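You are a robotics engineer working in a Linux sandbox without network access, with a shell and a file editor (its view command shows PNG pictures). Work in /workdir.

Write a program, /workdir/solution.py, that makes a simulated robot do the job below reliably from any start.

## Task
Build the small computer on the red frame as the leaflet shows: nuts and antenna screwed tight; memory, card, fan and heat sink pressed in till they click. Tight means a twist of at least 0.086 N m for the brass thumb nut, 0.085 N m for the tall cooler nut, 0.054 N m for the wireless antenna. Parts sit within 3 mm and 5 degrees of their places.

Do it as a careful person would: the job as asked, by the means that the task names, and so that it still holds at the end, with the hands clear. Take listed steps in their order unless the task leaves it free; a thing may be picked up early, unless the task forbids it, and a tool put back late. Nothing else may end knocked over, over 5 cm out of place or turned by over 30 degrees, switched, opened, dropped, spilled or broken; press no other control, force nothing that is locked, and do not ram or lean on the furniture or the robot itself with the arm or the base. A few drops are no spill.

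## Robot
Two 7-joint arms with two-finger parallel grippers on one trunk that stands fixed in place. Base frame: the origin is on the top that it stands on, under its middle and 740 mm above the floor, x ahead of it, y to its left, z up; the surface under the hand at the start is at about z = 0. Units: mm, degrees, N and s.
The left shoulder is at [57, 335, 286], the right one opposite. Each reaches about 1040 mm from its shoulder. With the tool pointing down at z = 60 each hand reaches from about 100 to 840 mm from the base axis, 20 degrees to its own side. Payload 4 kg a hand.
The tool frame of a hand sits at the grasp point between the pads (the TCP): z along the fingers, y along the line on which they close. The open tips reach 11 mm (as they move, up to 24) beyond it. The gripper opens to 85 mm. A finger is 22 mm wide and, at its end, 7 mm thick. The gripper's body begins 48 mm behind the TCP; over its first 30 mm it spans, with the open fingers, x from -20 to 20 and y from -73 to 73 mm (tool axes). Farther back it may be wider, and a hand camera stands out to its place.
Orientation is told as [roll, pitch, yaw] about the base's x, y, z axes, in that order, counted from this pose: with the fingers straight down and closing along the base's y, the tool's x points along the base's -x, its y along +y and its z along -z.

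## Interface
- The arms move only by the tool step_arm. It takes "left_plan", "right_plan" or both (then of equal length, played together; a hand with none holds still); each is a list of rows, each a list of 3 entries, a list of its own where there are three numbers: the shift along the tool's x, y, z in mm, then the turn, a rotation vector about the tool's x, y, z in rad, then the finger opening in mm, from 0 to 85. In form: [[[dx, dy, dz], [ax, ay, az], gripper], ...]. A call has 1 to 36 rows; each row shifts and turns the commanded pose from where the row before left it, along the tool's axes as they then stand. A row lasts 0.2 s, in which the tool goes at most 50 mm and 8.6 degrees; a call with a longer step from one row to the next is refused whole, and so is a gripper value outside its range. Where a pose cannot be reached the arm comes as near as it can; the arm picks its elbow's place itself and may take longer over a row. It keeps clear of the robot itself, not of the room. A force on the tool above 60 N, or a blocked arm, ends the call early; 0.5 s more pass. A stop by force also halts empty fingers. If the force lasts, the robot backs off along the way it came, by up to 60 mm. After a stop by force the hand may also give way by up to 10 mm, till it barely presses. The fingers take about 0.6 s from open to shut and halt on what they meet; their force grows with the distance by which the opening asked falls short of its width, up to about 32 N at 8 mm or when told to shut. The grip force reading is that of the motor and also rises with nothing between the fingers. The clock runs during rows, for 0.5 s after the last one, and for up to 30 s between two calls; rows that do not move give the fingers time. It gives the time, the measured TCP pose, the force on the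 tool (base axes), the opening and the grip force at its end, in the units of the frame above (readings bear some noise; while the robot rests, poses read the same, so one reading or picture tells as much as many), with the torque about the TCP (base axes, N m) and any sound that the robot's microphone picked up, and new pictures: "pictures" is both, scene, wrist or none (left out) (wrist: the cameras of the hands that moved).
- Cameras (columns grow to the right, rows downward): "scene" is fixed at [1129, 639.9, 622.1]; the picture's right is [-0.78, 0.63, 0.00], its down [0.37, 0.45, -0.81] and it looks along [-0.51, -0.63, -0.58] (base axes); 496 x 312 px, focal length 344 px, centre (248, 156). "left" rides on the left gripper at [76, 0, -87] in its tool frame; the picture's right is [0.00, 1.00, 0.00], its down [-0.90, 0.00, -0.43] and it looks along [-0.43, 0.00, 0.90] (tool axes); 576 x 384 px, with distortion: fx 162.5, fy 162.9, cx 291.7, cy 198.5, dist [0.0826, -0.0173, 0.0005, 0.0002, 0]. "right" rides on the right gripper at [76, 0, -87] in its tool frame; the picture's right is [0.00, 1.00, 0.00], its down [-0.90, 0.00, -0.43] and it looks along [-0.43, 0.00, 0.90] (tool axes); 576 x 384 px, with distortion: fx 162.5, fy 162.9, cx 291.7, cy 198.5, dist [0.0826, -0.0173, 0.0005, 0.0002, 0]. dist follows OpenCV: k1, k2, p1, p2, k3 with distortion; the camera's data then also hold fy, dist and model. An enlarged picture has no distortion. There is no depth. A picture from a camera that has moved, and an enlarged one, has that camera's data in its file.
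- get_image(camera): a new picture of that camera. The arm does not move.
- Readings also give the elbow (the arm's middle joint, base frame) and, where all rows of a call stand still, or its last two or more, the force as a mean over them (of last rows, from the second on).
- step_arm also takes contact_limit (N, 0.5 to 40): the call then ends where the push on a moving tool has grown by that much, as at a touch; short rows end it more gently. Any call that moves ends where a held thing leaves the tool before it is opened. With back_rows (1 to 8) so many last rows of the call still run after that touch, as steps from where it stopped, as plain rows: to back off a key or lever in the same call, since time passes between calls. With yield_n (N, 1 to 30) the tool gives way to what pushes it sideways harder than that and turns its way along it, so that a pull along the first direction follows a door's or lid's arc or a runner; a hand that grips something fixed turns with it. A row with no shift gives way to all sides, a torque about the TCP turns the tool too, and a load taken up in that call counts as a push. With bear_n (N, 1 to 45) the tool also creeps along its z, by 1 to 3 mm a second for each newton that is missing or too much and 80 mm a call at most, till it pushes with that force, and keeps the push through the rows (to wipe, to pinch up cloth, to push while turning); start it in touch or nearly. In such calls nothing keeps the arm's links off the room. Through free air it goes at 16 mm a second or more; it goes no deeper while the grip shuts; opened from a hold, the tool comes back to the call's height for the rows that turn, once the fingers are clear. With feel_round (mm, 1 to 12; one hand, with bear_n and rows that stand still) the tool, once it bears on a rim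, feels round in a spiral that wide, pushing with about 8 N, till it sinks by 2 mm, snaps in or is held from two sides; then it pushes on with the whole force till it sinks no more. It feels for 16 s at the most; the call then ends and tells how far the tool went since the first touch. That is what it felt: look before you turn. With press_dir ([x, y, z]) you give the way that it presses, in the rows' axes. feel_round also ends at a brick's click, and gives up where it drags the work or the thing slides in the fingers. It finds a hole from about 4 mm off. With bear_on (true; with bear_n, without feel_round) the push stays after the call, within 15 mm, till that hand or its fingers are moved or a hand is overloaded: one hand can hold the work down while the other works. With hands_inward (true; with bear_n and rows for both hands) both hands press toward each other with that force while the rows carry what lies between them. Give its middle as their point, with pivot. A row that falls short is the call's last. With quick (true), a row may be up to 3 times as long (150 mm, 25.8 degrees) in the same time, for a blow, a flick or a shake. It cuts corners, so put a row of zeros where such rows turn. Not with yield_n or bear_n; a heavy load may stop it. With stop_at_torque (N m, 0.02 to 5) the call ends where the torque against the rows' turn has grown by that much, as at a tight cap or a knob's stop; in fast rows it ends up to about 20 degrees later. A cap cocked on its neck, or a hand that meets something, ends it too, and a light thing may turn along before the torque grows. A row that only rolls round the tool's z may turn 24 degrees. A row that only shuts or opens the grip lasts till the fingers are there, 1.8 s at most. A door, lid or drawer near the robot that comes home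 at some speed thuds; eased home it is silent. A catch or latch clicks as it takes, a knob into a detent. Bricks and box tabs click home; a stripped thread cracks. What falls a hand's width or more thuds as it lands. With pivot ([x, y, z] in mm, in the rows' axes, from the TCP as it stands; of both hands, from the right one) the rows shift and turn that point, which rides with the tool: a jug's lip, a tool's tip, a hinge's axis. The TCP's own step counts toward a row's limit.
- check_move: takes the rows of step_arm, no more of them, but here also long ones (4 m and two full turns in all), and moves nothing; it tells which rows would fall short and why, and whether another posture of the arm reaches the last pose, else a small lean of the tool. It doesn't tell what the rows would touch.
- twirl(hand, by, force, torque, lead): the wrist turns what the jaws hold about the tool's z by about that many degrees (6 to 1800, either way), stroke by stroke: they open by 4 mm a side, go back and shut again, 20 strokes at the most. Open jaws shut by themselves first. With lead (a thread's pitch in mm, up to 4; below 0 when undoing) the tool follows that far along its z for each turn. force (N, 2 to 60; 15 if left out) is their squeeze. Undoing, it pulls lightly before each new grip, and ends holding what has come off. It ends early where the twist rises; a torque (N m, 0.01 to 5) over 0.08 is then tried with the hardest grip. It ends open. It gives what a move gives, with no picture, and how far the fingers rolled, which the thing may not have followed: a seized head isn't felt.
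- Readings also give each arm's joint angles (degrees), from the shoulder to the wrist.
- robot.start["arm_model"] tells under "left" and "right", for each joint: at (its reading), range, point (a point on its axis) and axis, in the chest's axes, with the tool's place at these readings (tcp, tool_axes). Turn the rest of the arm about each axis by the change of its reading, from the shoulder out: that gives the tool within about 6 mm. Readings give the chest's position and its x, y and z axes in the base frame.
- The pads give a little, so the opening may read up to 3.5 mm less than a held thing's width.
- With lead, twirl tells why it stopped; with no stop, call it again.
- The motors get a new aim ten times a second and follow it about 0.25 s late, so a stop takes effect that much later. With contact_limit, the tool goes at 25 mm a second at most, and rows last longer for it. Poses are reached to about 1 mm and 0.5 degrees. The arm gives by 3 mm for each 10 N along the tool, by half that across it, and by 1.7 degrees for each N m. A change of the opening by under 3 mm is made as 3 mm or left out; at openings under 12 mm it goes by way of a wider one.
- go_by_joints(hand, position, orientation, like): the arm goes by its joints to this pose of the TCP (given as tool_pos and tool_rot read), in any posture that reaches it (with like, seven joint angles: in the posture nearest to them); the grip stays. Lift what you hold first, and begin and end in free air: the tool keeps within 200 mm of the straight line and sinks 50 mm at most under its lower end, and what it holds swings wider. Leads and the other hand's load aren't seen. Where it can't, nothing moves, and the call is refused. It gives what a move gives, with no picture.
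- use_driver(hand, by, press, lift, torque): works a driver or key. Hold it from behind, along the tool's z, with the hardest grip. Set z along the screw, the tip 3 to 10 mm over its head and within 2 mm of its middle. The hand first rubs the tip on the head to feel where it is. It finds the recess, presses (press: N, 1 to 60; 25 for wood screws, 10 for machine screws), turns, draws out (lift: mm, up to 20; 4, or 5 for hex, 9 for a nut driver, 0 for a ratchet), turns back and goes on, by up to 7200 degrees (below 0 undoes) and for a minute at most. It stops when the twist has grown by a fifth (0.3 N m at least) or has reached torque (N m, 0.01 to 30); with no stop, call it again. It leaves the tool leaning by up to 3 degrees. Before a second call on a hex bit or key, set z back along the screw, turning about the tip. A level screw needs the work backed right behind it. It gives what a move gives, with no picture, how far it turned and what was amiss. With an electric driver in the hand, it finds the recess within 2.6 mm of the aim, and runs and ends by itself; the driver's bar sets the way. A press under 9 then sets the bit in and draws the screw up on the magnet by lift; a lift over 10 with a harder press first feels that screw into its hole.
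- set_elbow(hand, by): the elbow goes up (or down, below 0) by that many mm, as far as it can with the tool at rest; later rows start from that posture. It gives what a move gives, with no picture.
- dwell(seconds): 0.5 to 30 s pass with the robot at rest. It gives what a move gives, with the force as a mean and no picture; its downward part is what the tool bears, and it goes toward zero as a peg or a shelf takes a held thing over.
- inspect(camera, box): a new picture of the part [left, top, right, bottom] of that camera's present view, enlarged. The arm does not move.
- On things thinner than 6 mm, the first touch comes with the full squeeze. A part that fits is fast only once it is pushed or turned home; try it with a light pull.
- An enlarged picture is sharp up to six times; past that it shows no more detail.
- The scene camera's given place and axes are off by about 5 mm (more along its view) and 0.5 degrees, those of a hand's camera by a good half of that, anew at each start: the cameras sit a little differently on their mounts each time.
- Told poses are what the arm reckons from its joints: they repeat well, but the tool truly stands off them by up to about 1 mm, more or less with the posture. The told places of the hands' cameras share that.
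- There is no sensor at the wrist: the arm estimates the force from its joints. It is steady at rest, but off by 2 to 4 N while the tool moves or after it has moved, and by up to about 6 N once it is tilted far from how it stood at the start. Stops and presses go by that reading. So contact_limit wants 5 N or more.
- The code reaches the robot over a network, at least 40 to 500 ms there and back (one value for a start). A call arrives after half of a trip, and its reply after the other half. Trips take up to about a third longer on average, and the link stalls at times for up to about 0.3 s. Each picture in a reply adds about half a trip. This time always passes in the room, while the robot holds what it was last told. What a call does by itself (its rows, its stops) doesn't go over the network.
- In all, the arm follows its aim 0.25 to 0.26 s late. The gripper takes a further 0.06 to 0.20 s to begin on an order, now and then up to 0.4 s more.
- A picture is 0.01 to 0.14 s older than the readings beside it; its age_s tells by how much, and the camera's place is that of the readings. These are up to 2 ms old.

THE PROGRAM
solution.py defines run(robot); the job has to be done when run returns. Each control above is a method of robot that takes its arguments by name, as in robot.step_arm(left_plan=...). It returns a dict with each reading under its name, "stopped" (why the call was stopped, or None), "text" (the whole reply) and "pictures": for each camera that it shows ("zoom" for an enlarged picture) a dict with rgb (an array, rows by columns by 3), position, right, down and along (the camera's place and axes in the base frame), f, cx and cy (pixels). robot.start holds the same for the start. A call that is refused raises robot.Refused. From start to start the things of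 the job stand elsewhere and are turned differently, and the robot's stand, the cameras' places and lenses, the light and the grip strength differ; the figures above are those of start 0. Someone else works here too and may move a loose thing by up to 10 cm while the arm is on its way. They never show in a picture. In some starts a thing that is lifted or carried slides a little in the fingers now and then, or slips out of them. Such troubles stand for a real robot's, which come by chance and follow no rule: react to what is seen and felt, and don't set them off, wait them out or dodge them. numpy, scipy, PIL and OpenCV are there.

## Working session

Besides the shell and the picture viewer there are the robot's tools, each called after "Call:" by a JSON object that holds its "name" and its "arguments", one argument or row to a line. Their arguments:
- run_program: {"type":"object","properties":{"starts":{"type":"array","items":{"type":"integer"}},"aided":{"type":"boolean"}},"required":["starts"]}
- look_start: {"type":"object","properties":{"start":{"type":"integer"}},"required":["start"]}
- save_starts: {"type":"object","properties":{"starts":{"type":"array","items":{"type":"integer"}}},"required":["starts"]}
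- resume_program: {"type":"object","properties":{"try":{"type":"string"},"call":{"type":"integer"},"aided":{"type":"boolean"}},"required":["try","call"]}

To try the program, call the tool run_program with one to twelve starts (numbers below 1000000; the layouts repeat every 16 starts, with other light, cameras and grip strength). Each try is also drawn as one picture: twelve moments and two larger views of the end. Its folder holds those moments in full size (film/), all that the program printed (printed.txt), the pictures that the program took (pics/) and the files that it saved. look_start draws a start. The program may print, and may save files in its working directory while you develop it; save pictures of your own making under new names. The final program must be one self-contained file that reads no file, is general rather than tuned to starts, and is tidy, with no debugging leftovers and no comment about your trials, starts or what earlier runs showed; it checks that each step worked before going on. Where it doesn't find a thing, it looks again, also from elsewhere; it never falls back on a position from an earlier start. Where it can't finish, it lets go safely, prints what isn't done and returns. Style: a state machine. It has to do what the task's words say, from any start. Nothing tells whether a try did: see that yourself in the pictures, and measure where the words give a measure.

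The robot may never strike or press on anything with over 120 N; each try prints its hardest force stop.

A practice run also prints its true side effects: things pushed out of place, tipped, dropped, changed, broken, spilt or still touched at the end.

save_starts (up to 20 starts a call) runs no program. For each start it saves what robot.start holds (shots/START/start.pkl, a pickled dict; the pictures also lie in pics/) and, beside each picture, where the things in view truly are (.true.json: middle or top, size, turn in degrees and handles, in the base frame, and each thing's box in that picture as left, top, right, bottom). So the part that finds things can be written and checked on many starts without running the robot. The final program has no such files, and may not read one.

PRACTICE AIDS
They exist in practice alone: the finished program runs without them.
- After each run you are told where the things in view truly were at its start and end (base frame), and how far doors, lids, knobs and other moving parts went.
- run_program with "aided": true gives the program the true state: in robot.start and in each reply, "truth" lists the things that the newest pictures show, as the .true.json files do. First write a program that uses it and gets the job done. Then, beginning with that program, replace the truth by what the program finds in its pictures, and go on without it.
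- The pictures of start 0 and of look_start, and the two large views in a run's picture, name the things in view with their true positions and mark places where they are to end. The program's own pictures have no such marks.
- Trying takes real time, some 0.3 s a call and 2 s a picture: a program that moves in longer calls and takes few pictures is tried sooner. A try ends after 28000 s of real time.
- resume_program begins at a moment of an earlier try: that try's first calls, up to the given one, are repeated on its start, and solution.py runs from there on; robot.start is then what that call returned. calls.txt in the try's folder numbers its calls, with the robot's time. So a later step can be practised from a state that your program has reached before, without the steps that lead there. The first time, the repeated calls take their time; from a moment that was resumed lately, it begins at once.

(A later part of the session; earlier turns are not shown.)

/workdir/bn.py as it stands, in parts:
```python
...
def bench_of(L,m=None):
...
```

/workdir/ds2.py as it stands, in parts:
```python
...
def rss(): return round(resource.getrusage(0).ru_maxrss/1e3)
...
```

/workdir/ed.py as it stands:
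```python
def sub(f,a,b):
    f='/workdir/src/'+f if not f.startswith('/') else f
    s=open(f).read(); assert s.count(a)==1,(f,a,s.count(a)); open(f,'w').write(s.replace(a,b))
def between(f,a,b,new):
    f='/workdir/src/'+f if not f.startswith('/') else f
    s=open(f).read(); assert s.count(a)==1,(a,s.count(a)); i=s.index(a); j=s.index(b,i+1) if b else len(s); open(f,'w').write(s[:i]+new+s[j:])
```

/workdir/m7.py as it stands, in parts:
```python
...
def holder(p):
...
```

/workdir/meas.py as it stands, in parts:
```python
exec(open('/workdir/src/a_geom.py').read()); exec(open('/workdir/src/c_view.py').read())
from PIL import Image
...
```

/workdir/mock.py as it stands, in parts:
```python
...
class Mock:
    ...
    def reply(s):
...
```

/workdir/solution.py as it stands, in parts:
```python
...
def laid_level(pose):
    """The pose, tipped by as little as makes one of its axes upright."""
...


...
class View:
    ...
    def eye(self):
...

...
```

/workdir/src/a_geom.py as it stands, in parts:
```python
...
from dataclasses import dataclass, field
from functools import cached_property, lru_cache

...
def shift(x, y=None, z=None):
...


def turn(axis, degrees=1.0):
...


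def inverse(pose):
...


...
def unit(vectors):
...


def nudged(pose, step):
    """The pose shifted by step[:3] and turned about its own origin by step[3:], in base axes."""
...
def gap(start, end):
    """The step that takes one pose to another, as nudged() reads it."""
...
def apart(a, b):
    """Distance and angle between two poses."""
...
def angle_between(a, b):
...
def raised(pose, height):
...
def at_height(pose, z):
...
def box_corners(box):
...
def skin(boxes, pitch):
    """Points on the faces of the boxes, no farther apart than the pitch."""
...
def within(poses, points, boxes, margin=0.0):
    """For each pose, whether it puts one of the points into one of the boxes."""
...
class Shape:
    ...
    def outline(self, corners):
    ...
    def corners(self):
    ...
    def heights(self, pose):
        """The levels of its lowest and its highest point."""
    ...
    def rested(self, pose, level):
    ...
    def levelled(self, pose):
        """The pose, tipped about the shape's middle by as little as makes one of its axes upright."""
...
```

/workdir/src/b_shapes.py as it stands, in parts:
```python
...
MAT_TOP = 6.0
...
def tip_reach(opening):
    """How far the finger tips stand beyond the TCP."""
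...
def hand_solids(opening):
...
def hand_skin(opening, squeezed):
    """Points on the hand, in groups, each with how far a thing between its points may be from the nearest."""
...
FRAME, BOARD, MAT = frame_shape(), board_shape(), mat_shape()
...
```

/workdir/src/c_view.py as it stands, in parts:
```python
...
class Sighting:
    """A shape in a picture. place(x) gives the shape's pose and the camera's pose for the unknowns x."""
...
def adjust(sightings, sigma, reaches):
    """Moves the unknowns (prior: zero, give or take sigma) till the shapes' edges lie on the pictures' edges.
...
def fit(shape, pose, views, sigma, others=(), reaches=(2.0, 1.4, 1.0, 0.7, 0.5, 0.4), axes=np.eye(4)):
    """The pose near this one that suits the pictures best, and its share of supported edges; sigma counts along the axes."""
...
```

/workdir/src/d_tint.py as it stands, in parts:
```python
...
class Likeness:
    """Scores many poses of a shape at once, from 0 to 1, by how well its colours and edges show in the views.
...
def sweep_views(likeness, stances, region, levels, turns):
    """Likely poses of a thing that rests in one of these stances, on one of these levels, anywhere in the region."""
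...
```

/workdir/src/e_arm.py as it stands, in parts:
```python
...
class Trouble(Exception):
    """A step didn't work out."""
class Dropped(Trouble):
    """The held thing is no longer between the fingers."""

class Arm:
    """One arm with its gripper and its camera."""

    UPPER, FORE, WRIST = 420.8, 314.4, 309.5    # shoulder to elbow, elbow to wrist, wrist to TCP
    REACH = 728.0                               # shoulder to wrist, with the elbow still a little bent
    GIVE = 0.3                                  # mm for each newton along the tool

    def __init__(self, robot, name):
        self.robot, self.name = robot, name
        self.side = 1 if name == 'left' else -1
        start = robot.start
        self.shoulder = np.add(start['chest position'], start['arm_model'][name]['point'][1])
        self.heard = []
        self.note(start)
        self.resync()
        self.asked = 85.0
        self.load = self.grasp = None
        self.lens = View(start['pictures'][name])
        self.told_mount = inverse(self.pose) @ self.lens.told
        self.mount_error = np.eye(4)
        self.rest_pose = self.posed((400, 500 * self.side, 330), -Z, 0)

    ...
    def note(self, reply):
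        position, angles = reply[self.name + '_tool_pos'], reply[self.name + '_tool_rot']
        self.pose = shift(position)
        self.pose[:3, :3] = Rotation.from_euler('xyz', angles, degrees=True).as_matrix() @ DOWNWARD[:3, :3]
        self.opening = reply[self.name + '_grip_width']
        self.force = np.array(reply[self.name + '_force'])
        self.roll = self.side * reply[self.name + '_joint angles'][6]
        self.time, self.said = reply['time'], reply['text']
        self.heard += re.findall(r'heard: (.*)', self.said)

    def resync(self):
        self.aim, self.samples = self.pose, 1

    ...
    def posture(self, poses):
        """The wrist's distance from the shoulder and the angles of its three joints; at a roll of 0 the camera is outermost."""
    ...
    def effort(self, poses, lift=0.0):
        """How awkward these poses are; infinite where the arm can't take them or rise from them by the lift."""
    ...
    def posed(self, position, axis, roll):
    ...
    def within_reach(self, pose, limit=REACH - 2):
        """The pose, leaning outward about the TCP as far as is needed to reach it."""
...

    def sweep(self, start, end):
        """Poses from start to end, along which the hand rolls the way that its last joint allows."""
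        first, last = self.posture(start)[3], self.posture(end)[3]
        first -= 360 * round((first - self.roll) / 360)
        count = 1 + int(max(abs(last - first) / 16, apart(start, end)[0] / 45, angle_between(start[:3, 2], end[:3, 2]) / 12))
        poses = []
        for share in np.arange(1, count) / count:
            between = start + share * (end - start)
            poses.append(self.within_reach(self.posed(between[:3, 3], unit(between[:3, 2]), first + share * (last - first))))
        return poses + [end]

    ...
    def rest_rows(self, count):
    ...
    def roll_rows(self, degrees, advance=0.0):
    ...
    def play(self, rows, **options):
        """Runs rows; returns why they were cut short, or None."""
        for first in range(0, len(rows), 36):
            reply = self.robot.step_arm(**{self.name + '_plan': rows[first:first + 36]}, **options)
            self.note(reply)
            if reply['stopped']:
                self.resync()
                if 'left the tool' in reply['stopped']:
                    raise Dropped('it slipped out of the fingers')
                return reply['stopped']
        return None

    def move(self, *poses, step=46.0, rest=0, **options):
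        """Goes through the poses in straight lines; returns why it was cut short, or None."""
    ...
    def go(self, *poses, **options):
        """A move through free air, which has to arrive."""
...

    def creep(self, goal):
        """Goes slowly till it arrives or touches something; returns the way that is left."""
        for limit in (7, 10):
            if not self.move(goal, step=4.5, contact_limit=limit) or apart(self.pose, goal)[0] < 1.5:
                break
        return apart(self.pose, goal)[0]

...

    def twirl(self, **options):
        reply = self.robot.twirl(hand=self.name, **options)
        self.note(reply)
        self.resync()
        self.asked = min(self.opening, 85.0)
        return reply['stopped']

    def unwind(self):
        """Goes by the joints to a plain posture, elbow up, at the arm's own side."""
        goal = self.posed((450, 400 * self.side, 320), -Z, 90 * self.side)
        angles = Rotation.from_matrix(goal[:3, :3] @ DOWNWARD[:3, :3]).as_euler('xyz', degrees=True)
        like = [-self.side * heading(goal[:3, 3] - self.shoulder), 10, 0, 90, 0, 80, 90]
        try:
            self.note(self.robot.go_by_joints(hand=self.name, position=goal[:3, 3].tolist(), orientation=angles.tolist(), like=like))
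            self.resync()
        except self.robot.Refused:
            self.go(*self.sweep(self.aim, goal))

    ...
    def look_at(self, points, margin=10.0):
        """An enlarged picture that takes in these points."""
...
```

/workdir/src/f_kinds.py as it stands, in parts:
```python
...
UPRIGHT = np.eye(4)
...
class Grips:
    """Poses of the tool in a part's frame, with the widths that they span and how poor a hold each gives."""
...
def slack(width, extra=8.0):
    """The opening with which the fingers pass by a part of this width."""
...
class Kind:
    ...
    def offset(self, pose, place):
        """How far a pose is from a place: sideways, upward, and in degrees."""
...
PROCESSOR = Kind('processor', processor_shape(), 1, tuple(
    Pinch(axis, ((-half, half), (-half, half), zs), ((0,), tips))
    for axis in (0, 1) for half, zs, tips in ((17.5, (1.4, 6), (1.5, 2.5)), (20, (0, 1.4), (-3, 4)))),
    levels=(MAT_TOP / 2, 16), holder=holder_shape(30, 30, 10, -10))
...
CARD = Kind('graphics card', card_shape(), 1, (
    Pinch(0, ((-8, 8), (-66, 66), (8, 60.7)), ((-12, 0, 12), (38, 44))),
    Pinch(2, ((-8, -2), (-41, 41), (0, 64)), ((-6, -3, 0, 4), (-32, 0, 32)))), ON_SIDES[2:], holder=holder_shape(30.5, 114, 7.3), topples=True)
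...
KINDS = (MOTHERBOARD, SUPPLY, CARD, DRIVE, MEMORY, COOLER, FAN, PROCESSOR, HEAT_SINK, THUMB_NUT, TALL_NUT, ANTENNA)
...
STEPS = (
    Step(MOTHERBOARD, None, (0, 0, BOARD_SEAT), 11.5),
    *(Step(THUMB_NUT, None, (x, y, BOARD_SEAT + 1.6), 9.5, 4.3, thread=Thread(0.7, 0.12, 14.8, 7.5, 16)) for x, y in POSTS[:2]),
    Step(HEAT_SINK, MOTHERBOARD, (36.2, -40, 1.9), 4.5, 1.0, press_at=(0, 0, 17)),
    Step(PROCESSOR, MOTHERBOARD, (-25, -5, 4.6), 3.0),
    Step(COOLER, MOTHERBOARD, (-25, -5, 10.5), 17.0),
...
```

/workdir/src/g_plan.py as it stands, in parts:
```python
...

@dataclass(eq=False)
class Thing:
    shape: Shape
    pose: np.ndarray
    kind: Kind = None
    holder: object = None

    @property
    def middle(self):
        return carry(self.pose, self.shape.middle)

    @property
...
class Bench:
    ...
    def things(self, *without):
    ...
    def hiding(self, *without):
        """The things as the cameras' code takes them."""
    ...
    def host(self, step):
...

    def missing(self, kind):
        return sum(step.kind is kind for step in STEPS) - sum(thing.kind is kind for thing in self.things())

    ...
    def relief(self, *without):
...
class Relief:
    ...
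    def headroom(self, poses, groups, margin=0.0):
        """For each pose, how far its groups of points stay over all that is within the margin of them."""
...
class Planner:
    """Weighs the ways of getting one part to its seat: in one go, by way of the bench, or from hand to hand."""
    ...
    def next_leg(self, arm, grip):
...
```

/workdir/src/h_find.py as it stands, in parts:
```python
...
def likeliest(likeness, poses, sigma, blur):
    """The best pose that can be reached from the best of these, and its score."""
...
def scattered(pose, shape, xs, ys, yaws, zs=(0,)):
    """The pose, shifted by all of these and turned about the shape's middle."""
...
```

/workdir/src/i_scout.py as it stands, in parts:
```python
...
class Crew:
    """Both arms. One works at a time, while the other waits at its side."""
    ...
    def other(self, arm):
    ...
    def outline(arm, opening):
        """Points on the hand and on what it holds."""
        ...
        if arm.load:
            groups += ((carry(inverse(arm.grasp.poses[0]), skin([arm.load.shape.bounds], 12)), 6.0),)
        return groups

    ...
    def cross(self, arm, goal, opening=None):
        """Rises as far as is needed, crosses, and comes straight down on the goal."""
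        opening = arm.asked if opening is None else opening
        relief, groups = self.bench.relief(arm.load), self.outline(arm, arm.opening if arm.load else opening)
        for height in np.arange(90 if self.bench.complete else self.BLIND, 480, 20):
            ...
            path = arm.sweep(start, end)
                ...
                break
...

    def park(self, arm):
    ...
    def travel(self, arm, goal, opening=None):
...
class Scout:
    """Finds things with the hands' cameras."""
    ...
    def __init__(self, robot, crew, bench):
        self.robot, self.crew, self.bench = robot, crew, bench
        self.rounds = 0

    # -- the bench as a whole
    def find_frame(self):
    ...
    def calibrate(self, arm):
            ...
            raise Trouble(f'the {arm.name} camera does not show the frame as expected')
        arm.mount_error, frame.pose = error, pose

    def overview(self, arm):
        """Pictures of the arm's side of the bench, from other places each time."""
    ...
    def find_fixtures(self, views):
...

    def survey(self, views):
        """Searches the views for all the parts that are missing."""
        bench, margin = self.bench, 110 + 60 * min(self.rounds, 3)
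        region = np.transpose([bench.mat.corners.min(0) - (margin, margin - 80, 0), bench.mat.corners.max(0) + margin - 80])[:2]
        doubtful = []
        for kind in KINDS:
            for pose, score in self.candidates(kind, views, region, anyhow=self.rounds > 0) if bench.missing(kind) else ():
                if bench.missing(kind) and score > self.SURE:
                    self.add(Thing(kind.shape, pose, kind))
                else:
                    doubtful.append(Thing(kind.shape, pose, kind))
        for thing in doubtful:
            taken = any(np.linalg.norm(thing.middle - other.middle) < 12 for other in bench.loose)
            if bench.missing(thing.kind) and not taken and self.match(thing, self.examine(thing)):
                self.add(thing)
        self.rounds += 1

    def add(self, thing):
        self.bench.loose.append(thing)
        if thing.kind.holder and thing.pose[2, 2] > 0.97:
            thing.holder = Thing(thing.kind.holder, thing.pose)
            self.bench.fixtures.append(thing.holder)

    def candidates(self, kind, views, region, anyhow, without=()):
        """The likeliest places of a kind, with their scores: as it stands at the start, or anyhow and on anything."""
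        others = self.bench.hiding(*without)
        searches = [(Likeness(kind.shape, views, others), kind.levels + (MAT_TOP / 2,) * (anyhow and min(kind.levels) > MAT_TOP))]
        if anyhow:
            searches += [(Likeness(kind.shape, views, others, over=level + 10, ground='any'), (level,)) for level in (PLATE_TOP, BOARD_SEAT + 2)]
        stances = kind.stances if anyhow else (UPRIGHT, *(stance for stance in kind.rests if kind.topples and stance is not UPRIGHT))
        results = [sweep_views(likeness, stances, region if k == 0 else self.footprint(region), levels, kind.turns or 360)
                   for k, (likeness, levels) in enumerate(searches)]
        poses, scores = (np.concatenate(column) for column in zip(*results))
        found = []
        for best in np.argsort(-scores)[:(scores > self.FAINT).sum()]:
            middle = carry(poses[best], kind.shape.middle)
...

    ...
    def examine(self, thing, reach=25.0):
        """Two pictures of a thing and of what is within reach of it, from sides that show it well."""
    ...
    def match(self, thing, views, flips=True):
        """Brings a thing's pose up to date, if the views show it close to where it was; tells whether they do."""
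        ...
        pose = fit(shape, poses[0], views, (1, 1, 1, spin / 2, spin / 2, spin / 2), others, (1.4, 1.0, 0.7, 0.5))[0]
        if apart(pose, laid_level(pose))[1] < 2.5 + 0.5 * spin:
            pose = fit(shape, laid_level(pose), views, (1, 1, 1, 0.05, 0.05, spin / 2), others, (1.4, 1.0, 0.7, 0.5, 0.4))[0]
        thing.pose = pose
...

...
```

```bash
cd /workdir && (OMP_NUM_THREADS=1 python3 t15.py 1 4 5 6 7 8 9 10 11 12 13 14 15 > v/t15.txt 2>&1 &) ; python3 - <<'EOF'
from ed import *
# ---- arm
sub('e_arm.py',"    GIVE = 0.3                                  # mm for each newton along the tool\n",
"    GIVE = np.array([0.15, 0.15, 0.3])          # mm for each newton, along the tool's axes\n")
sub('e_arm.py',"        self.load = self.grasp = None\n","        self.load = None\n")
sub('e_arm.py','''class Arm:
''','''@dataclass
class Load:
    """A part in a hand: the grip that was meant, its pose in the tool's frame, and that pose as the last picture showed it."""
    part: object
    grip: object
    pose: np.ndarray
    shown: np.ndarray = None


class Arm:
''')
sub('e_arm.py','''        self.heard += re.findall(r'heard: (.*)', self.said)
''','''        self.heard += re.findall(r'heard: (.*)', self.said)
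        if self.load:
            self.load.part.pose = self.pose @ self.load.pose
''')
sub('e_arm.py','''        self.heard = []
        self.note(start)
        self.resync()
        self.asked = 85.0
        self.load = None
''','''        self.heard, self.load, self.asked = [], None, 85.0
        self.note(start)
        self.resync()
''')
sub('e_arm.py','''    def sweep(self, start, end):''','''    def aimed(self, point, back, roll):
        """The tool pointing at a point from so far back, as upright as the arm can hold it."""
        axis = self.within_reach(self.posed(point + back * Z, -Z, roll))[:3, 2]
        return self.posed(point - back * axis, axis, roll)

    def off(self, pose, part, spare=8.0):
        """The tool's pose, drawn up along its fingers' faces till their tips are over the part."""
        way = unit(Z - pose[2, 1] * pose[:3, 1])
        lowest = carry(pose, box_corners(((-11, -20, 0), (11, 20, 25.5))))[:, 2].min()
        return self.within_reach(shift(way / way[2] * max(part.corners[:, 2].max() + spare - lowest, spare)) @ pose, self.REACH + 2)

    def sweep(self, start, end):''')
between('e_arm.py','    def creep(','    def twirl(','''    def creep(self, *poses):
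        """Goes slowly till it arrives or touches something; returns the way that is left."""
        if self.move(*poses, step=4.5, contact_limit=7) and apart(self.pose, poses[-1])[0] > 1.5:
            self.move(poses[-1], step=3, contact_limit=9)
        return apart(self.pose, poses[-1])[0]

    def pressing(self, force):
        """The aim that makes the tool push straight down from where it is."""
        return self.pose @ shift(-force * self.GIVE * self.pose[2, :3])

    def feel_round(self, force=8):
        """Lets what is held sink into an opening that it has just missed; tells whether it was felt to be in."""
        stopped = self.play(self.rest_rows(10), bear_n=force, feel_round=3, press_dir=(-self.pose[2, :3]).tolist())
        inside = 'held from two sides' in self.said
        self.resync()
        if not stopped:
            self.aim = self.pressing(force)
            self.move(self.pose, step=3)
        return inside

    def push(self, force):
        """Pushes down from a touch with about this force, and comes back."""
        start, deep = self.aim, self.pressing(force)
        rows = self.rows([deep], 2.5)
        self.aim = deep
        rows += self.rest_rows(3) + self.rows([start], 5)
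        self.aim = start
        self.play(rows)

    def grip(self, opening):
        self.asked = float(np.clip(opening, 0, 85))
        self.play(self.rest_rows(3))

    def stroke(self, degrees, back, width, pitch):
        """Turns what is between the fingers, following its thread, lets go of it and rolls back."""
        advance, self.asked = pitch * degrees / 360, width - 2
        rows = self.rest_rows(2) + self.roll_rows(degrees, advance) + self.rest_rows(2)
        self.asked = slack(width)
        stopped = self.play(rows + self.rest_rows(2) + self.roll_rows(-back, -advance) + self.rest_rows(1))
        self.resync()
        if stopped:
            raise Trouble(f'the turning was stopped ({stopped})')

''')
sub('e_arm.py','''        reply = self.robot.twirl(hand=self.name, **options)
        self.note(reply)
        self.resync()
        self.asked = min(self.opening, 85.0)
        return reply['stopped']
''','''        """Tells whether the twist rose to the torque that was asked for."""
        self.note(self.robot.twirl(hand=self.name, **options))
        self.resync()
        self.asked = min(self.opening, 85.0)
        return 'rose to the torque' in self.said
''')
sub('e_arm.py','''        goal = self.posed((450, 400 * self.side, 320), -Z, 90 * self.side)
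''','''        goal = self.rest_pose
''')
sub('e_arm.py',"10, 0, 90, 0, 80, 90]","10, 0, 90, 0, 80, 0]")
sub('e_arm.py','''                if 'left the tool' in reply['stopped']:
                    raise Dropped('it slipped out of the fingers')
                return reply['stopped']
        return None
''','''            if self.load and ('left the tool' in self.said or self.opening < self.load.grip.widths[0] - 5):
                raise Dropped('it slipped out of the fingers')
            if reply['stopped']:
                return reply['stopped']
        return None
''')
# ---- crew
sub('i_scout.py',"carry(inverse(arm.grasp.poses[0]), skin([arm.load.shape.bounds], 12))","carry(arm.load.pose, skin([arm.load.part.shape.bounds], 12))")
sub('i_scout.py',"self.bench.relief(arm.load), self.outline(arm, arm.opening if arm.load else opening)",
 "self.bench.relief(*(hand.load.part for hand in self.arms if hand.load)), self.outline(arm, arm.opening if arm.load else opening)")
sub('g_plan.py','''    def missing(self, kind):''','''    def move_frame(self, change):
        for thing in [self.frame, *self.mounted]:
            thing.pose = change @ thing.pose

    def missing(self, kind):''')
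between('i_scout.py','    def survey(','    def candidates(','''    def survey(self, views):
        """Searches the views for all the parts that are missing."""
        bench, margin = self.bench, 110 + 60 * min(self.rounds, 3)
        region = np.transpose([bench.mat.corners.min(0) - (margin, margin - 80, 0), bench.mat.corners.max(0) + margin - 80])[:2]
        doubtful = []
        for kind in KINDS:
            wanted = bench.missing(kind)
            found = self.candidates(kind, views, region, anyhow=self.rounds > 0) if wanted else []
            sure = max([self.SURE] + [score + 0.06 for _, score in found[wanted:]])
            for pose, score in found:
                (self.add if score > sure else doubtful.append)(Thing(kind.shape, pose, kind))
            if kind is PROCESSOR and not self.rounds:
                self.find_empty_holder(CARD, views, region)
        for thing in doubtful:
            if bench.missing(thing.kind) and not self.taken(thing) and self.match(thing, self.examine(thing)) and not self.taken(thing):
                self.add(thing)
        self.rounds += 1

    def taken(self, thing):
        """Whether something else is known to be where this thing seems to be."""
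        return any(within(inverse(other.pose)[None], thing.middle[None], other.shape.solids, 2)[0] for other in self.bench.things(thing))

    def add(self, thing):
        self.bench.loose.append(thing)
        if thing.kind.holder and thing.pose[2, 2] > 0.96:
            thing.pose = thing.shape.levelled(thing.pose)
            thing.holder = Thing(thing.kind.holder, thing.pose)
            self.bench.fixtures.append(thing.holder)

    def find_empty_holder(self, kind, views, region):
        poses, scores = sweep_views(Likeness(kind.holder, views, self.bench.hiding()), (UPRIGHT,), region, (MAT_TOP,), 2)
        if len(poses) and scores[0] > self.SURE:
            self.bench.fixtures.append(Thing(kind.holder, kind.holder.rested(kind.holder.levelled(poses[0]), MAT_TOP)))

''')
sub('i_scout.py','''        if apart(pose, laid_level(pose))[1] < 2.5 + 0.5 * spin:
            pose = fit(shape, laid_level(pose), views''','''        if apart(pose, shape.levelled(pose))[1] < 2.5 + 0.5 * spin:
            pose = fit(shape, shape.levelled(pose), views''')
s=open('src/i_scout.py').read()
s+='''
    def confirm(self, thing, view, axes=np.eye(4), sigma=(1, 1, 0.1, 0.03, 0.03, 1)):
        """Corrects a thing's pose a little, for the hand that took the picture; tells whether it is still there."""
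        pose = fit(thing.shape, thing.pose, [view], sigma, self.bench.hiding(thing, thing.holder), axes=axes)[0]
        if self.likeness(thing, [view])(pose[None], 0.7)[0] < self.FAINT or apart(pose, thing.pose)[0] > 4:
            return False
        thing.pose = pose
        return True

    # -- what is in a hand, and where it goes

    def follow(self, load, view):
        """Notes how the held part has slid in the fingers; returns by how many millimetres and degrees."""
        shape, before = load.part.shape, load.pose if load.shown is None else load.shown
        likeness = Likeness(shape, [view], ground='any')
        pads, spin = shift(0, 0, tip_reach(load.grip.widths[0]) - 8), np.degrees(1.5 / shape.radius)
        slides = np.array(list(itertools.product(np.arange(-6, 6.1, 1.5), np.arange(-6, 12.1, 1.5), spin * np.arange(-6, 7))))
        trials = view.tool @ pads @ np.array([shift(x, 0, z) @ turn(Y, angle) for x, z, angle in slides]) @ inverse(pads) @ before
        starts = view.tool @ before, trials[np.argmax(likeness(trials, 1.0) - 0.002 * np.abs(slides / (1, 1, spin)).sum(1))]
        poses = np.array([fit(shape, pose, [view], (0.7, 0.5, 0.7, 0.3, spin, 0.3), reaches=(1.4, 1.0, 0.7, 0.5, 0.4), axes=view.tool)[0]
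                          for pose in starts])
        shown = inverse(view.tool) @ poses[np.argmax(likeness(poses, 0.5) - (0, 0.04))]
        distance, angle = apart(before @ shift(shape.middle), shown @ shift(shape.middle))
        slid = distance > (1.8 if load.shown is None else 0.9) or angle > 0.6 + spin / 2
        if slid:
            load.pose = shown @ inverse(before) @ load.pose
        if slid or load.shown is None:
            load.shown = shown
        load.part.pose = view.tool @ load.pose
        return distance * slid, angle * slid

    def align(self, views, point, host=None):
        """Brings the pose of the frame, with all that is on it, up to date near a point; tells whether the views bear it out."""
        bench = self.bench
        bases = [bench.frame, *bench.mounted[:1]]

        def change(x):
            return nudged(shift(point), x) @ shift(-point)

        sightings = [Sighting(thing.shape, view, lambda x, thing=thing, view=view: (change(x) @ thing.pose, view.pose), bench.hiding(thing))
                     for thing in bases for view in views]
        x, support = adjust(sightings, (1.5, 1.5, 0.5, 0.002, 0.002, 0.2), (3, 2, 1.4, 1, 0.7, 0.5))
        if support < 0.45:
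            return False
        bench.move_frame(change(x))
        if host and host not in bases:
            host.pose = fit(host.shape, host.pose, views, (0.5, 0.5, 0.02, 0.002, 0.002, 0.7), bench.hiding(host), (1, 0.7, 0.5))[0]
        return True

    def check_frame(self, arm):
        """Looks at the whole frame, and searches for it if it has been moved."""
        frame, near = self.bench.frame, range(-110, 111, 10)
        self.crew.travel(arm, arm.within_reach(arm.posed(frame.middle + (-30, 0, 210), -Z, 90 * arm.side), 715))
        views = [arm.look_at(frame.corners, 70)]
        if not self.align(views, frame.middle):
            poses = scattered(frame.pose, FRAME, near, near, range(-20, 21, 5))
            self.bench.move_frame(likeliest(Likeness(FRAME, views), poses, (6, 6, 0, 0, 0, 2), 7)[0] @ inverse(frame.pose))
            if not self.align(views, frame.middle):
                raise Trouble('the frame cannot be made out')
'''
open('src/i_scout.py','w').write(s)
EOF
cat > src/j_build.py <<'EOF'


# --------------------------------------------------------------------------
# The state machine.
# --------------------------------------------------------------------------

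class Builder:
    """Each state is a method that does one thing, checks it and returns the next state; a setback leads to recover()."""

    MOST_STATES = 600
    MOST_SETBACKS = 7       # in one step

    def __init__(self, robot):
        self.robot, self.bench = robot, Bench()
        self.crew = Crew(robot, self.bench)
        self.scout = Scout(robot, self.crew, self.bench)
        self.arm = self.crew.arms[0]
        self.part = self.leg = self.failed = None
        self.setbacks = self.turned = 0

    def run(self):
        state = self.prepare
        for _ in range(self.MOST_STATES):
            try:
                state = state()
            except (Trouble, self.robot.Refused) as trouble:
                state = self.set_back(state, trouble)
            if state is None:
                break
        self.finish()

    @property
    def step(self):
        return STEPS[len(self.bench.mounted)]

    def planner(self):
        return Planner(self.bench, self.crew, self.part, self.step)

    # -- finding the next part

    def prepare(self):
        for arm in self.crew.arms:
            arm.unwind()
        self.scout.find_frame()
        return self.survey

    def survey(self):
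        self.scout.survey()
        return self.choose

    def choose(self):
        if len(self.bench.mounted) == len(STEPS):
            return None
        parts = [thing for thing in self.bench.loose if thing.kind is self.step.kind]
        if not parts:
            self.part = None
            raise Trouble('it is nowhere to be seen')
        seat = self.bench.seat(self.step)[:3, 3]
        self.part, self.turned = min(parts, key=lambda part: np.linalg.norm(part.middle - seat)), 0
        return self.locate

    def locate(self):
        if self.scout.locate(self.part):
            return self.pick
        self.bench.loose.remove(self.part)
        self.part = None
        raise Trouble('it is gone from where it was')

    # -- picking it up and taking it along

    def pick(self):
        part = self.part
        arm, part.pose, grip = self.planner().pick()
        self.arm = arm
        self.crew.travel(arm, arm.off(part.pose @ grip.poses[0], part), slack(grip.widths[0]))
        if not self.scout.confirm(part, arm.look_at(part.corners, 15)):
            raise Trouble('it is not where it was')
        goal = part.pose @ grip.poses[0]
        self.take(arm, grip, arm.off(goal, part), goal)
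        lifted = arm.within_reach(raised(arm.aim, 18), arm.REACH + 2)
        if arm.move(lifted, step=5, contact_limit=22):
            self.let_go(arm)
            raise Trouble('it does not come up')
        return self.carry

    def take(self, arm, grip, *way):
        """Brings the open fingers round the part and shuts them."""
        if arm.creep(*way) > 2.5:
            raise Trouble('the fingers met something')
        arm.grip(0)
        if not -4.5 < arm.opening - grip.widths[0] < 2.5:
            arm.grip(slack(max(grip.widths[0], arm.opening)))
            raise Trouble('the fingers did not shut on it')
        # The fingers centre and square the part across their faces; along them it stays where it was.
        arm.load = Load(self.part, grip, nudged(np.eye(4), gap(np.eye(4), inverse(arm.pose) @ way[-1]) * (1, 0, 1, 0, 1, 0)) @ inverse(grip.poses[0]))
        self.check_load(arm, arm.look_at(self.part.corners, 15))

    def check_load(self, arm, view):
        """Tells whether the part is still held as it was meant to be; if not, the grip is taken as it now is."""
        load = arm.load
        self.scout.follow(load, view)
        distance, angle = apart(inverse(load.pose), load.grip.poses[0])
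        if distance < 3 and angle < 4:
            return True
        load.grip = Grips(inverse(load.pose)[None], load.grip.widths, load.grip.costs)
        return False

    def carry(self):
        self.leg = self.planner().next_leg(self.arm, self.arm.load.grip)
        return {'seat': self.seat, 'rest': self.put_down, 'pass': self.pass_on}[self.leg.end]

    def put_down(self):
        arm, pose = self.arm, self.leg.pose
        self.crew.travel(arm, raised(pose, 14) @ inverse(arm.load.pose))
        if not self.check_load(arm, arm.look_at(self.part.corners, 15)):
            return self.carry
        arm.creep(raised(pose, -4) @ inverse(arm.load.pose))
        if self.part.pose[2, 3] > pose[2, 3] + 4:
            raise Trouble('something is in the way')
        self.let_go(arm)
        return self.locate

    def pass_on(self):
        giver, taker, part, grip = self.arm, self.crew.other(self.arm), self.part, self.leg.grip
        self.crew.travel(giver, self.leg.pose @ inverse(giver.load.pose))
        if not self.check_load(giver, giver.look_at(part.corners, 15)):
            return self.carry
        try:
            self.crew.cross(taker, part.pose @ grip.poses[0] @ shift(0, 0, -90), slack(grip.widths[0], 12))
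            taker.go(part.pose @ grip.poses[0] @ shift(0, 0, -40), step=20, rest=1)
            if not self.scout.confirm(part, taker.look_at(part.corners, 15), (1.5,) * 6):
                raise Trouble('the other hand does not see it')
            goal = part.pose @ grip.poses[0]
            self.take(taker, grip, goal @ shift(0, 0, -35), goal)
        except Trouble:
            taker.load = None
            taker.grip(slack(grip.widths[0], 12))
            taker.move(taker.aim @ shift(0, 0, -90), step=20)
            raise
        width, giver.load, self.arm = giver.load.grip.widths[0], None, taker
        giver.grip(slack(width))
        giver.go(giver.aim @ shift(0, 0, -70), step=20)
        self.crew.park(giver)
        self.check_load(taker, taker.look_at(part.corners, 15))
        return self.carry

    def let_go(self, arm):
        width, arm.load = arm.load.grip.widths[0], None
        arm.grip(slack(width))
        arm.go(arm.off(arm.aim, self.part), step=12)

    # -- putting it in

    def seat(self):
        arm, step, part, bench = self.arm, self.step, self.part, self.bench
        twin = at_height(inverse(bench.seat(step)) @ self.leg.pose, 0)

        def over(height):
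            return arm.within_reach(raised(bench.seat(step) @ twin, height) @ inverse(arm.load.pose), arm.REACH + 3)

        def height():
            return part.pose[2, 3] - bench.seat(step)[2, 3]

        self.crew.travel(arm, over(step.mouth + 30))
        for lower in (True, False):
            seat = bench.seat(step)[:3, 3]
            view = arm.look_at(np.vstack([part.corners, part.corners - height() * Z]), 40)
            if not self.check_load(arm, view):
                return self.carry
            if not self.scout.align([view], seat, bench.host(step)):
                raise Trouble('the frame is not where it was')
            if lower:
                arm.go(over(step.mouth + 5), step=12, rest=2)
        arm.heard.clear()
        arm.creep(over(step.mouth + 4), over(step.rest - 4))
        lead_in = step.mouth - step.rest
        if height() > step.rest + 0.5 * lead_in:
            felt = arm.feel_round()
            if height() > step.rest + (0.85 if felt else 0.65) * lead_in:
                raise Trouble('it does not go in')
        if step.thread and height() < step.rest - 2.8:
            raise Trouble('it went down beside its thread')
        for force in (20, 26) if step.press_at else ():
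            if not self.clicked:
                arm.push(force)
        self.let_go(arm)
        return self.mount if step.press_at and self.clicked else self.verify

    @property
    def clicked(self):
        return any(re.search('snap|click', sound) for sound in self.arm.heard)

    def verify(self):
        part, step = self.part, self.step
        views = self.scout.examine(part)
        if not self.scout.align(views, part.middle, self.bench.host(step)):
            raise Trouble('the frame is not where it was')
        if not self.scout.match(part, views, flips=False):
            raise Trouble('it is not to be seen in its place')
        aside, over, angle = part.kind.offset(part.pose, self.bench.seat(step))
        if aside > 2.2 or over > step.rest + 2.2 or angle > (12 if step.thread else 3.5):
            raise Trouble(f'it sits {aside:.1f} mm aside, {over:.1f} mm high and {angle:.0f} degrees off')
        return self.screw if step.thread else self.press if step.press_at else self.mount

    def press(self):
        """Presses a part home from above with the shut fingers."""
        arm, part = self.arm, self.part
        poses = np.array([arm.aimed(carry(part.pose, self.step.press_at), tip_reach(0), roll) for roll in range(-120, 121, 30)])
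        pose = poses[np.argmax(np.minimum(self.bench.relief(part).headroom(poses, hand_skin(0.0, 0.0), 3), 6) - arm.effort(poses))]
        self.crew.travel(arm, arm.within_reach(raised(pose, 14), arm.REACH + 2), 0)
        arm.heard.clear()
        arm.creep(raised(pose, -6))
        for force in (24, 32, 40):
            if not self.clicked:
                arm.push(force)
        arm.go(raised(pose, 14))
        if not self.clicked:
            raise Trouble('it does not click')
        return self.mount

    def screw(self):
        """Runs a nut most of the way down in long strokes, and tightens it by feel."""
        step, thread, part = self.step, self.step.thread, self.part
        middle = (thread.tips + thread.top) / 2

        def grasp(arm, roll):
            return arm.aimed(carry(self.bench.seat(step), middle * Z), tip_reach(thread.width) - middle + thread.tips, roll)

        arm = self.arm = min(self.crew.arms, key=lambda arm: angle_between(grasp(arm, 0)[:3, 2], -Z) + 2 * (arm is not self.arm))
        self.crew.travel(arm, arm.off(grasp(arm, -100), part), slack(thread.width))
        if not self.scout.align([arm.look_at(part.corners, 45)], part.middle):
            raise Trouble('the frame is not where it was')
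        if arm.creep(arm.off(grasp(arm, -100), part), grasp(arm, -100)) > 2.5:
            raise Trouble('the fingers met something')
        free_run = 360 * step.rest / thread.pitch - 350
        for _ in range(12):
            degrees = min(160 - arm.roll, free_run - self.turned)
            if degrees > 20:
                self.turned += degrees
                arm.stroke(degrees, arm.roll + degrees + (160 if free_run - self.turned > 20 else 60), thread.width, thread.pitch)
        stops = 0
        for _ in range(6):
            arm.go(grasp(arm, arm.posture(arm.aim)[3]), step=5)
            self.turned += 1
            stops = (stops + 1) * arm.twirl(by=720, force=15, torque=thread.torque, lead=thread.pitch)
            if stops == 2:
                arm.go(arm.off(arm.aim, part), step=12)
                return self.mount
        raise Trouble('it does not get tight')

    def mount(self):
        part, step, seat = self.part, self.step, self.bench.seat(self.step)
        settled = step.thread or step.press_at
        part.pose = seat if settled else at_height(part.shape.levelled(part.pose), seat[2, 3])
        self.bench.loose.remove(part)
        self.bench.mounted.append(part)
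        self.part, self.setbacks = None, 0
        return self.choose

    # -- when something goes wrong

    def set_back(self, state, trouble):
        self.setbacks += 1
        print(f'{self.step.kind.name}, {state.__name__}: {trouble}')
        if state != self.recover:
            self.failed = state
        if isinstance(trouble, Dropped):
            self.arm.load = None
            floor = self.bench.relief(self.part).heights(self.part.middle)
            self.part.pose = self.part.shape.rested(self.part.pose, float(floor))
        return self.recover if self.setbacks <= self.MOST_SETBACKS else None

    def recover(self):
        arm, failed = self.arm, self.failed
        if not arm.load and arm.asked < arm.opening:
            arm.grip(slack(arm.opening))
        if failed in (self.seat, self.verify, self.press, self.screw):
            self.scout.check_frame(arm)
        if arm.load:
            return self.carry
        if failed == self.prepare:
            return self.prepare
        if self.part is None:
            return self.survey
        return self.screw if self.turned else self.locate

    def finish(self):
        """Puts down what is still held, takes the hands away and tells what isn't done."""
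        for action in (self.unload, *(partial(self.crew.park, arm) for arm in (self.arm, self.crew.other(self.arm)))):
            try:
                action()
            except (Trouble, self.robot.Refused) as trouble:
                print(f'while finishing: {trouble}')
        left = [step.kind.name for step in STEPS[len(self.bench.mounted):]]
        print('Not done: ' + ', '.join(left) + '.' if left else 'The computer is built.')

    def unload(self):
        arm, part = self.arm, self.part
        if arm.load:
            points, room = self.bench.clearings
            free = self.bench.relief(part).heights(points, part.shape.radius) <= MAT_TOP
            spot = points[np.argmax(np.minimum(room, part.shape.radius + 30) * free - np.linalg.norm(points - part.middle, axis=1) / 50)]
            pose = part.shape.rested(shift(spot - part.middle) @ part.pose, spot[2])
            self.crew.travel(arm, arm.within_reach(raised(pose, 30) @ inverse(arm.load.pose)))
            arm.creep(raised(arm.aim, -45))
            self.let_go(arm)


def run(robot):
    Builder(robot).run()
EOF
python3 - <<'EOF'
import sys; sys.path.insert(0,'/workdir')
from ed import *
sub('a_geom.py','from functools import cached_property, lru_cache','from functools import cached_property, lru_cache, partial')
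sub('i_scout.py',"def confirm(self, thing, view, axes=np.eye(4), sigma=(1, 1, 0.1, 0.03, 0.03, 1)):","def confirm(self, thing, view, sigma=(1, 1, 0.1, 0.03, 0.03, 1)):")
sub('i_scout.py',"self.bench.hiding(thing, thing.holder), axes=axes)[0]","self.bench.hiding(thing, thing.holder))[0]")
sub('i_scout.py','''    def survey(self, views):
        """Searches the views for all the parts that are missing."""
''','''    def survey(self):
        views = []
        for arm in self.crew.arms:
            if arm.mount_error is UNKNOWN:
                self.calibrate(arm)
            views += self.overview(arm)
        if not self.bench.mat:
            self.find_fixtures(views[2::3])
        del views[2::3]
        self.search(views)

    def search(self, views):
        """Searches the views for all the parts that are missing."""
''')
sub('i_scout.py',"            if arm.mount_error is UNKNOWN:\n","            if arm not in self.calibrated:\n")
sub('i_scout.py',"        self.rounds = 0\n","        self.calibrated, self.rounds = [], 0\n")
sub('i_scout.py',"        arm.mount_error, frame.pose = error, pose\n","        arm.mount_error, frame.pose = error, pose\n        self.calibrated.append(arm)\n")
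EOF
sleep 120; cat v/t15.txt
```

```text
1 25s 147MB moth:R0/w22>s0 nut:L5/w15>s5 (5s) nut:L5/w15>s5 sink:L0/w22>r0@487,-149 R0/w22>s0 proc:L0/w35>s0 cool:R0/w54>s0 nut:L0/w14>s0 (3s) nut:L0/w14>s0 (3s) fan:R0/w50>s0 modu:L0/w7>s0 modu:L0/w7>s0 ante:L0/w12>s0 (5s) card:R5/w16>s5 driv:L0/w69>s0 driv:L0/w69>s0 supp:L0/w54>s0
4 22s 147MB moth:R0/w22>s0 nut:L0/w15>s0 (4s) nut:L0/w15>s0 (5s) sink:R15/w22>s15 proc:L0/w35>s0 cool:R5/w54>s0 nut:L0/w14>s0 (4s) nut:L0/w14>s0 (4s) fan:R0/w50>s0 modu:L0/w7>s0 modu:L0/w7>s0 ante:L0/w12>s0 (3s) card:R10/w64>pass>s20 driv:L0/w7>s0 driv:L0/w69>s0 supp:L0/w54>s0
5 20s 150MB moth:R0/w22>s0 nut:L5/w15>s5 (5s) nut:L10/w15>r10@428,354 L40/w15>s50 (6s) sink:R0/w22>s0 proc:L5/w35>s5 cool:R0/w54>s0 nut:L10/w14>s10 nut:L0/w14>s0 fan:R4/w50>s5 modu:L0/w7>s0 modu:L0/w7>s0 ante:L10/w12>s10 (3s) card:R15/w16>s15 driv:L10/w69>s10 driv:L5/w69>s5 supp:L0/w54>s0
6 20s 150MB moth:R0/w22>s0 nut:R40/w15>s50 (3s) nut:L18/w15>r10@632,340 L45/w15>s45 (6s) sink:R0/w22>s0 proc:L5/w35>s5 cool:R5/w54>s0 nut:L10/w14>s10 nut:R0/w14>s0 (3s) fan:R5/w50>s5 modu:L0/w7>s0 modu:L0/w7>s0 ante:L10/w12>s10 card:R0/w64>pass>s25 driv:L5/w69>s5 driv:L0/w69>s0 supp:L0/w54>s0
7 19s 150MB moth:R0/w22>s0 nut:L0/w15>s0 (4s) nut:L0/w15>s0 (3s) sink:R0/w22>s0 proc:L0/w35>s0 cool:R5/w54>s5 nut:L0/w14>s0 (3s) nut:L0/w14>s0 (4s) fan:R0/w50>s0 modu:L0/w7>s0 modu:L0/w7>s0 ante:L0/w12>s0 (4s) card:R0/w16>s0 driv:L0/w69>s0 driv:L0/w69>s0 supp:L0/w54>s0
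```

```bash
cd /workdir && cat > t16.py <<'EOF'
from bn import *
class M2(Mock):
    def step_arm(s,**k):
        B=s.B; a=B.arm; n=a.name; stop=None; rows=k.get(n+'_plan'); heard=''
        r=Mock.step_arm(s,**k)
        for h in B.crew.arms:
            if s.w[h.name]==0 and B.part is not None and s.state in('pick','pass_on','seat','put_down','carry','unload') :
                s.w[h.name]=h.load.grip.widths[0] if h.load else s.width
        if a.load and s.state in('seat','put_down') and rows:
            z=(s.pose[n]@a.load.pose)[2,3]; fl=B.bench.seat(B.step)[2,3]+B.step.rest if s.state=='seat' else B.leg.pose[2,3]
            if z<fl: s.pose[n]=raised(s.pose[n],fl-z); stop='contact' if 'contact_limit' in k else None
        if s.state in('seat','press') and rows and 'contact_limit' not in k and len(rows)>5 and (s.state=='press' or s.k%2): heard='heard: snap'
        # hands apart?
        L,R=s.pose['left'],s.pose['right']
        if within((inverse(L)@R)[None],skin(hand_solids(float(s.w['right'])),14),hand_solids(float(s.w['left'])),3)[0]: print('  HANDS TOUCH',s.state)
        r=s.reply(); r['stopped']=stop; r['text']=heard; return r
    def twirl(s,hand,**k):
        s.t+=12; r=s.reply(); r['text']='stopped: the twist at the wrist rose to the torque asked for'; return r
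    def inspect(s,camera,box): s.pics+=1; return Mock.inspect(s,camera,box)
for L in [int(a) for a in sys.argv[1:]]:
    m=M2(L); m.k=L; m.pics=0; m.state=''; B=m.B=Builder(m); _,b,_,_=bench_of(L); t0=time.process_time(); sc=B.scout
    def survey(): B.bench.__dict__.update(b.__dict__)
    sc.survey=survey; sc.find_frame=lambda:None
    def stub(name,result):
        real=getattr(sc,name)
        def f(*a,**k):
            keep=[(t,t.pose) for t in B.bench.things()]; ld=[(h.load,h.load.pose) for h in B.crew.arms if h.load]
            if L==0: real(*a,**k)
            for t,p in keep: t.pose=p
            for l,p in ld: l.pose=p
            return result
        setattr(sc,name,f)
    for n,r in(('match',True),('confirm',True),('follow',(0,0)),('align',True)): stub(n,r)
    def spy(name):
        real=getattr(Builder,name)
        def f(*a):
            m.state=name
            if name=='take': m.state='pick'; m.width=a[1].widths[0]
            return real(B,*a)
        f.__name__=name; setattr(B,name,f)
    for n in 'locate pick take carry put_down pass_on seat verify press screw mount recover unload'.split(): spy(n)
    B.run(); print(L,'t %.0f calls %d pics %d cpu %.0f rss %d'%(m.t,m.calls/2,m.pics,time.process_time()-t0,rss()),flush=True)
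EOF
OMP_NUM_THREADS=1 python3 t16.py 0 2>&1 | tail -30; cat v/t15.txt | tail -8
```

```text
The computer is built.
0 t 1079 calls 402 pics 138 cpu 73 rss 148
5 20s 150MB moth:R0/w22>s0 nut:L5/w15>s5 (5s) nut:L10/w15>r10@428,354 L40/w15>s50 (6s) sink:R0/w22>s0 proc:L5/w35>s5 cool:R0/w54>s0 nut:L10/w14>s10 nut:L0/w14>s0 fan:R4/w50>s5 modu:L0/w7>s0 modu:L0/w7>s0 ante:L10/w12>s10 (3s) card:R15/w16>s15 driv:L10/w69>s10 driv:L5/w69>s5 supp:L0/w54>s0
6 20s 150MB moth:R0/w22>s0 nut:R40/w15>s50 (3s) nut:L18/w15>r10@632,340 L45/w15>s45 (6s) sink:R0/w22>s0 proc:L5/w35>s5 cool:R5/w54>s0 nut:L10/w14>s10 nut:R0/w14>s0 (3s) fan:R5/w50>s5 modu:L0/w7>s0 modu:L0/w7>s0 ante:L10/w12>s10 card:R0/w64>pass>s25 driv:L5/w69>s5 driv:L0/w69>s0 supp:L0/w54>s0
7 19s 150MB moth:R0/w22>s0 nut:L0/w15>s0 (4s) nut:L0/w15>s0 (3s) sink:R0/w22>s0 proc:L0/w35>s0 cool:R5/w54>s5 nut:L0/w14>s0 (3s) nut:L0/w14>s0 (4s) fan:R0/w50>s0 modu:L0/w7>s0 modu:L0/w7>s0 ante:L0/w12>s0 (4s) card:R0/w16>s0 driv:L0/w69>s0 driv:L0/w69>s0 supp:L0/w54>s0
8 17s 152MB moth:R0/w22>s0 nut:L45/w15>s45 (4s) nut: FAIL there is no way to take it to its place sink:R0/w22>s0 proc:L5/w35>r5@779,304 L5/w35>s5 cool:R0/w54>s0 nut:L10/w14>s10 nut:L0/w14>s0 (4s) fan:R0/w50>s0 modu:L5/w7>s5 modu:L0/w7>s0 ante:L10/w12>s10 card:R15/w16>s15 driv:L10/w69>s10 driv:L5/w69>s5 supp:L0/w54>s0
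9 17s 152MB moth:R0/w22>s0 nut:L5/w15>s5 (3s) nut:L10/w15>s10 sink:R0/w22>s0 proc:L5/w35>s5 cool:R0/w54>s0 nut:L10/w14>s10 nut:R0/w14>s0 (4s) fan:R0/w50>s0 modu:L0/w7>s0 modu:L0/w7>s0 ante:L10/w12>s10 card:R0/w16>s0 driv:L5/w69>s5 driv:L0/w69>s0 supp:L0/w54>s0
10 20s 152MB moth:R0/w22>s0 nut:L45/w15>s45 (5s) nut:L5/w15>s5 (4s) sink:R0/w22>s0 proc:L0/w35>s0 cool:R0/w54>s0 nut:L5/w14>s5 nut:R0/w14>s0 (4s) fan:R0/w50>s0 modu:L0/w7>s0 modu:L0/w7>s0 ante:L5/w12>s5 (3s) card:R0/w16>s0 driv:L0/w69>s0 driv:L0/w69>s0 supp:L0/w54>s0
11 16s 152MB moth:R0/w22>s0 nut:L5/w15>s5 (4s) nut:L10/w15>s10 sink:R0/w22>s0 proc:L5/w35>r5@621,294 L5/w35>s5 cool:R0/w54>s0 nut:L10/w14>s10 nut:L0/w14>s0 (3s) fan:R3/w50>s5 modu:L5/w7>s5 modu:L0/w7>s0 ante:L10/w12>s10 (3s) card:L11/w64>pass>s30 driv:L10/w69>s10 driv:L5/w69>s5 supp:L0/w54>s0
12 24s 152MB moth:R0/w22>s0 nut:L10/w15>s10 (5s) nut:L5/w15>s5 (4s) sink:L0/w22>s0 proc:L0/w35>s0 cool:R9/w54>s5 nut:L5/w14>s5 (4s) nut:L0/w14>s0 (4s) fan:R0/w50>s0 modu:L0/w7>s0 modu:L0/w7>s0 ante:L5/w12>s5 (4s) card:L17/w64>pass>s15 driv:L0/w7>s0 driv:L0/w7>s0 supp:L0/w54>s0
```

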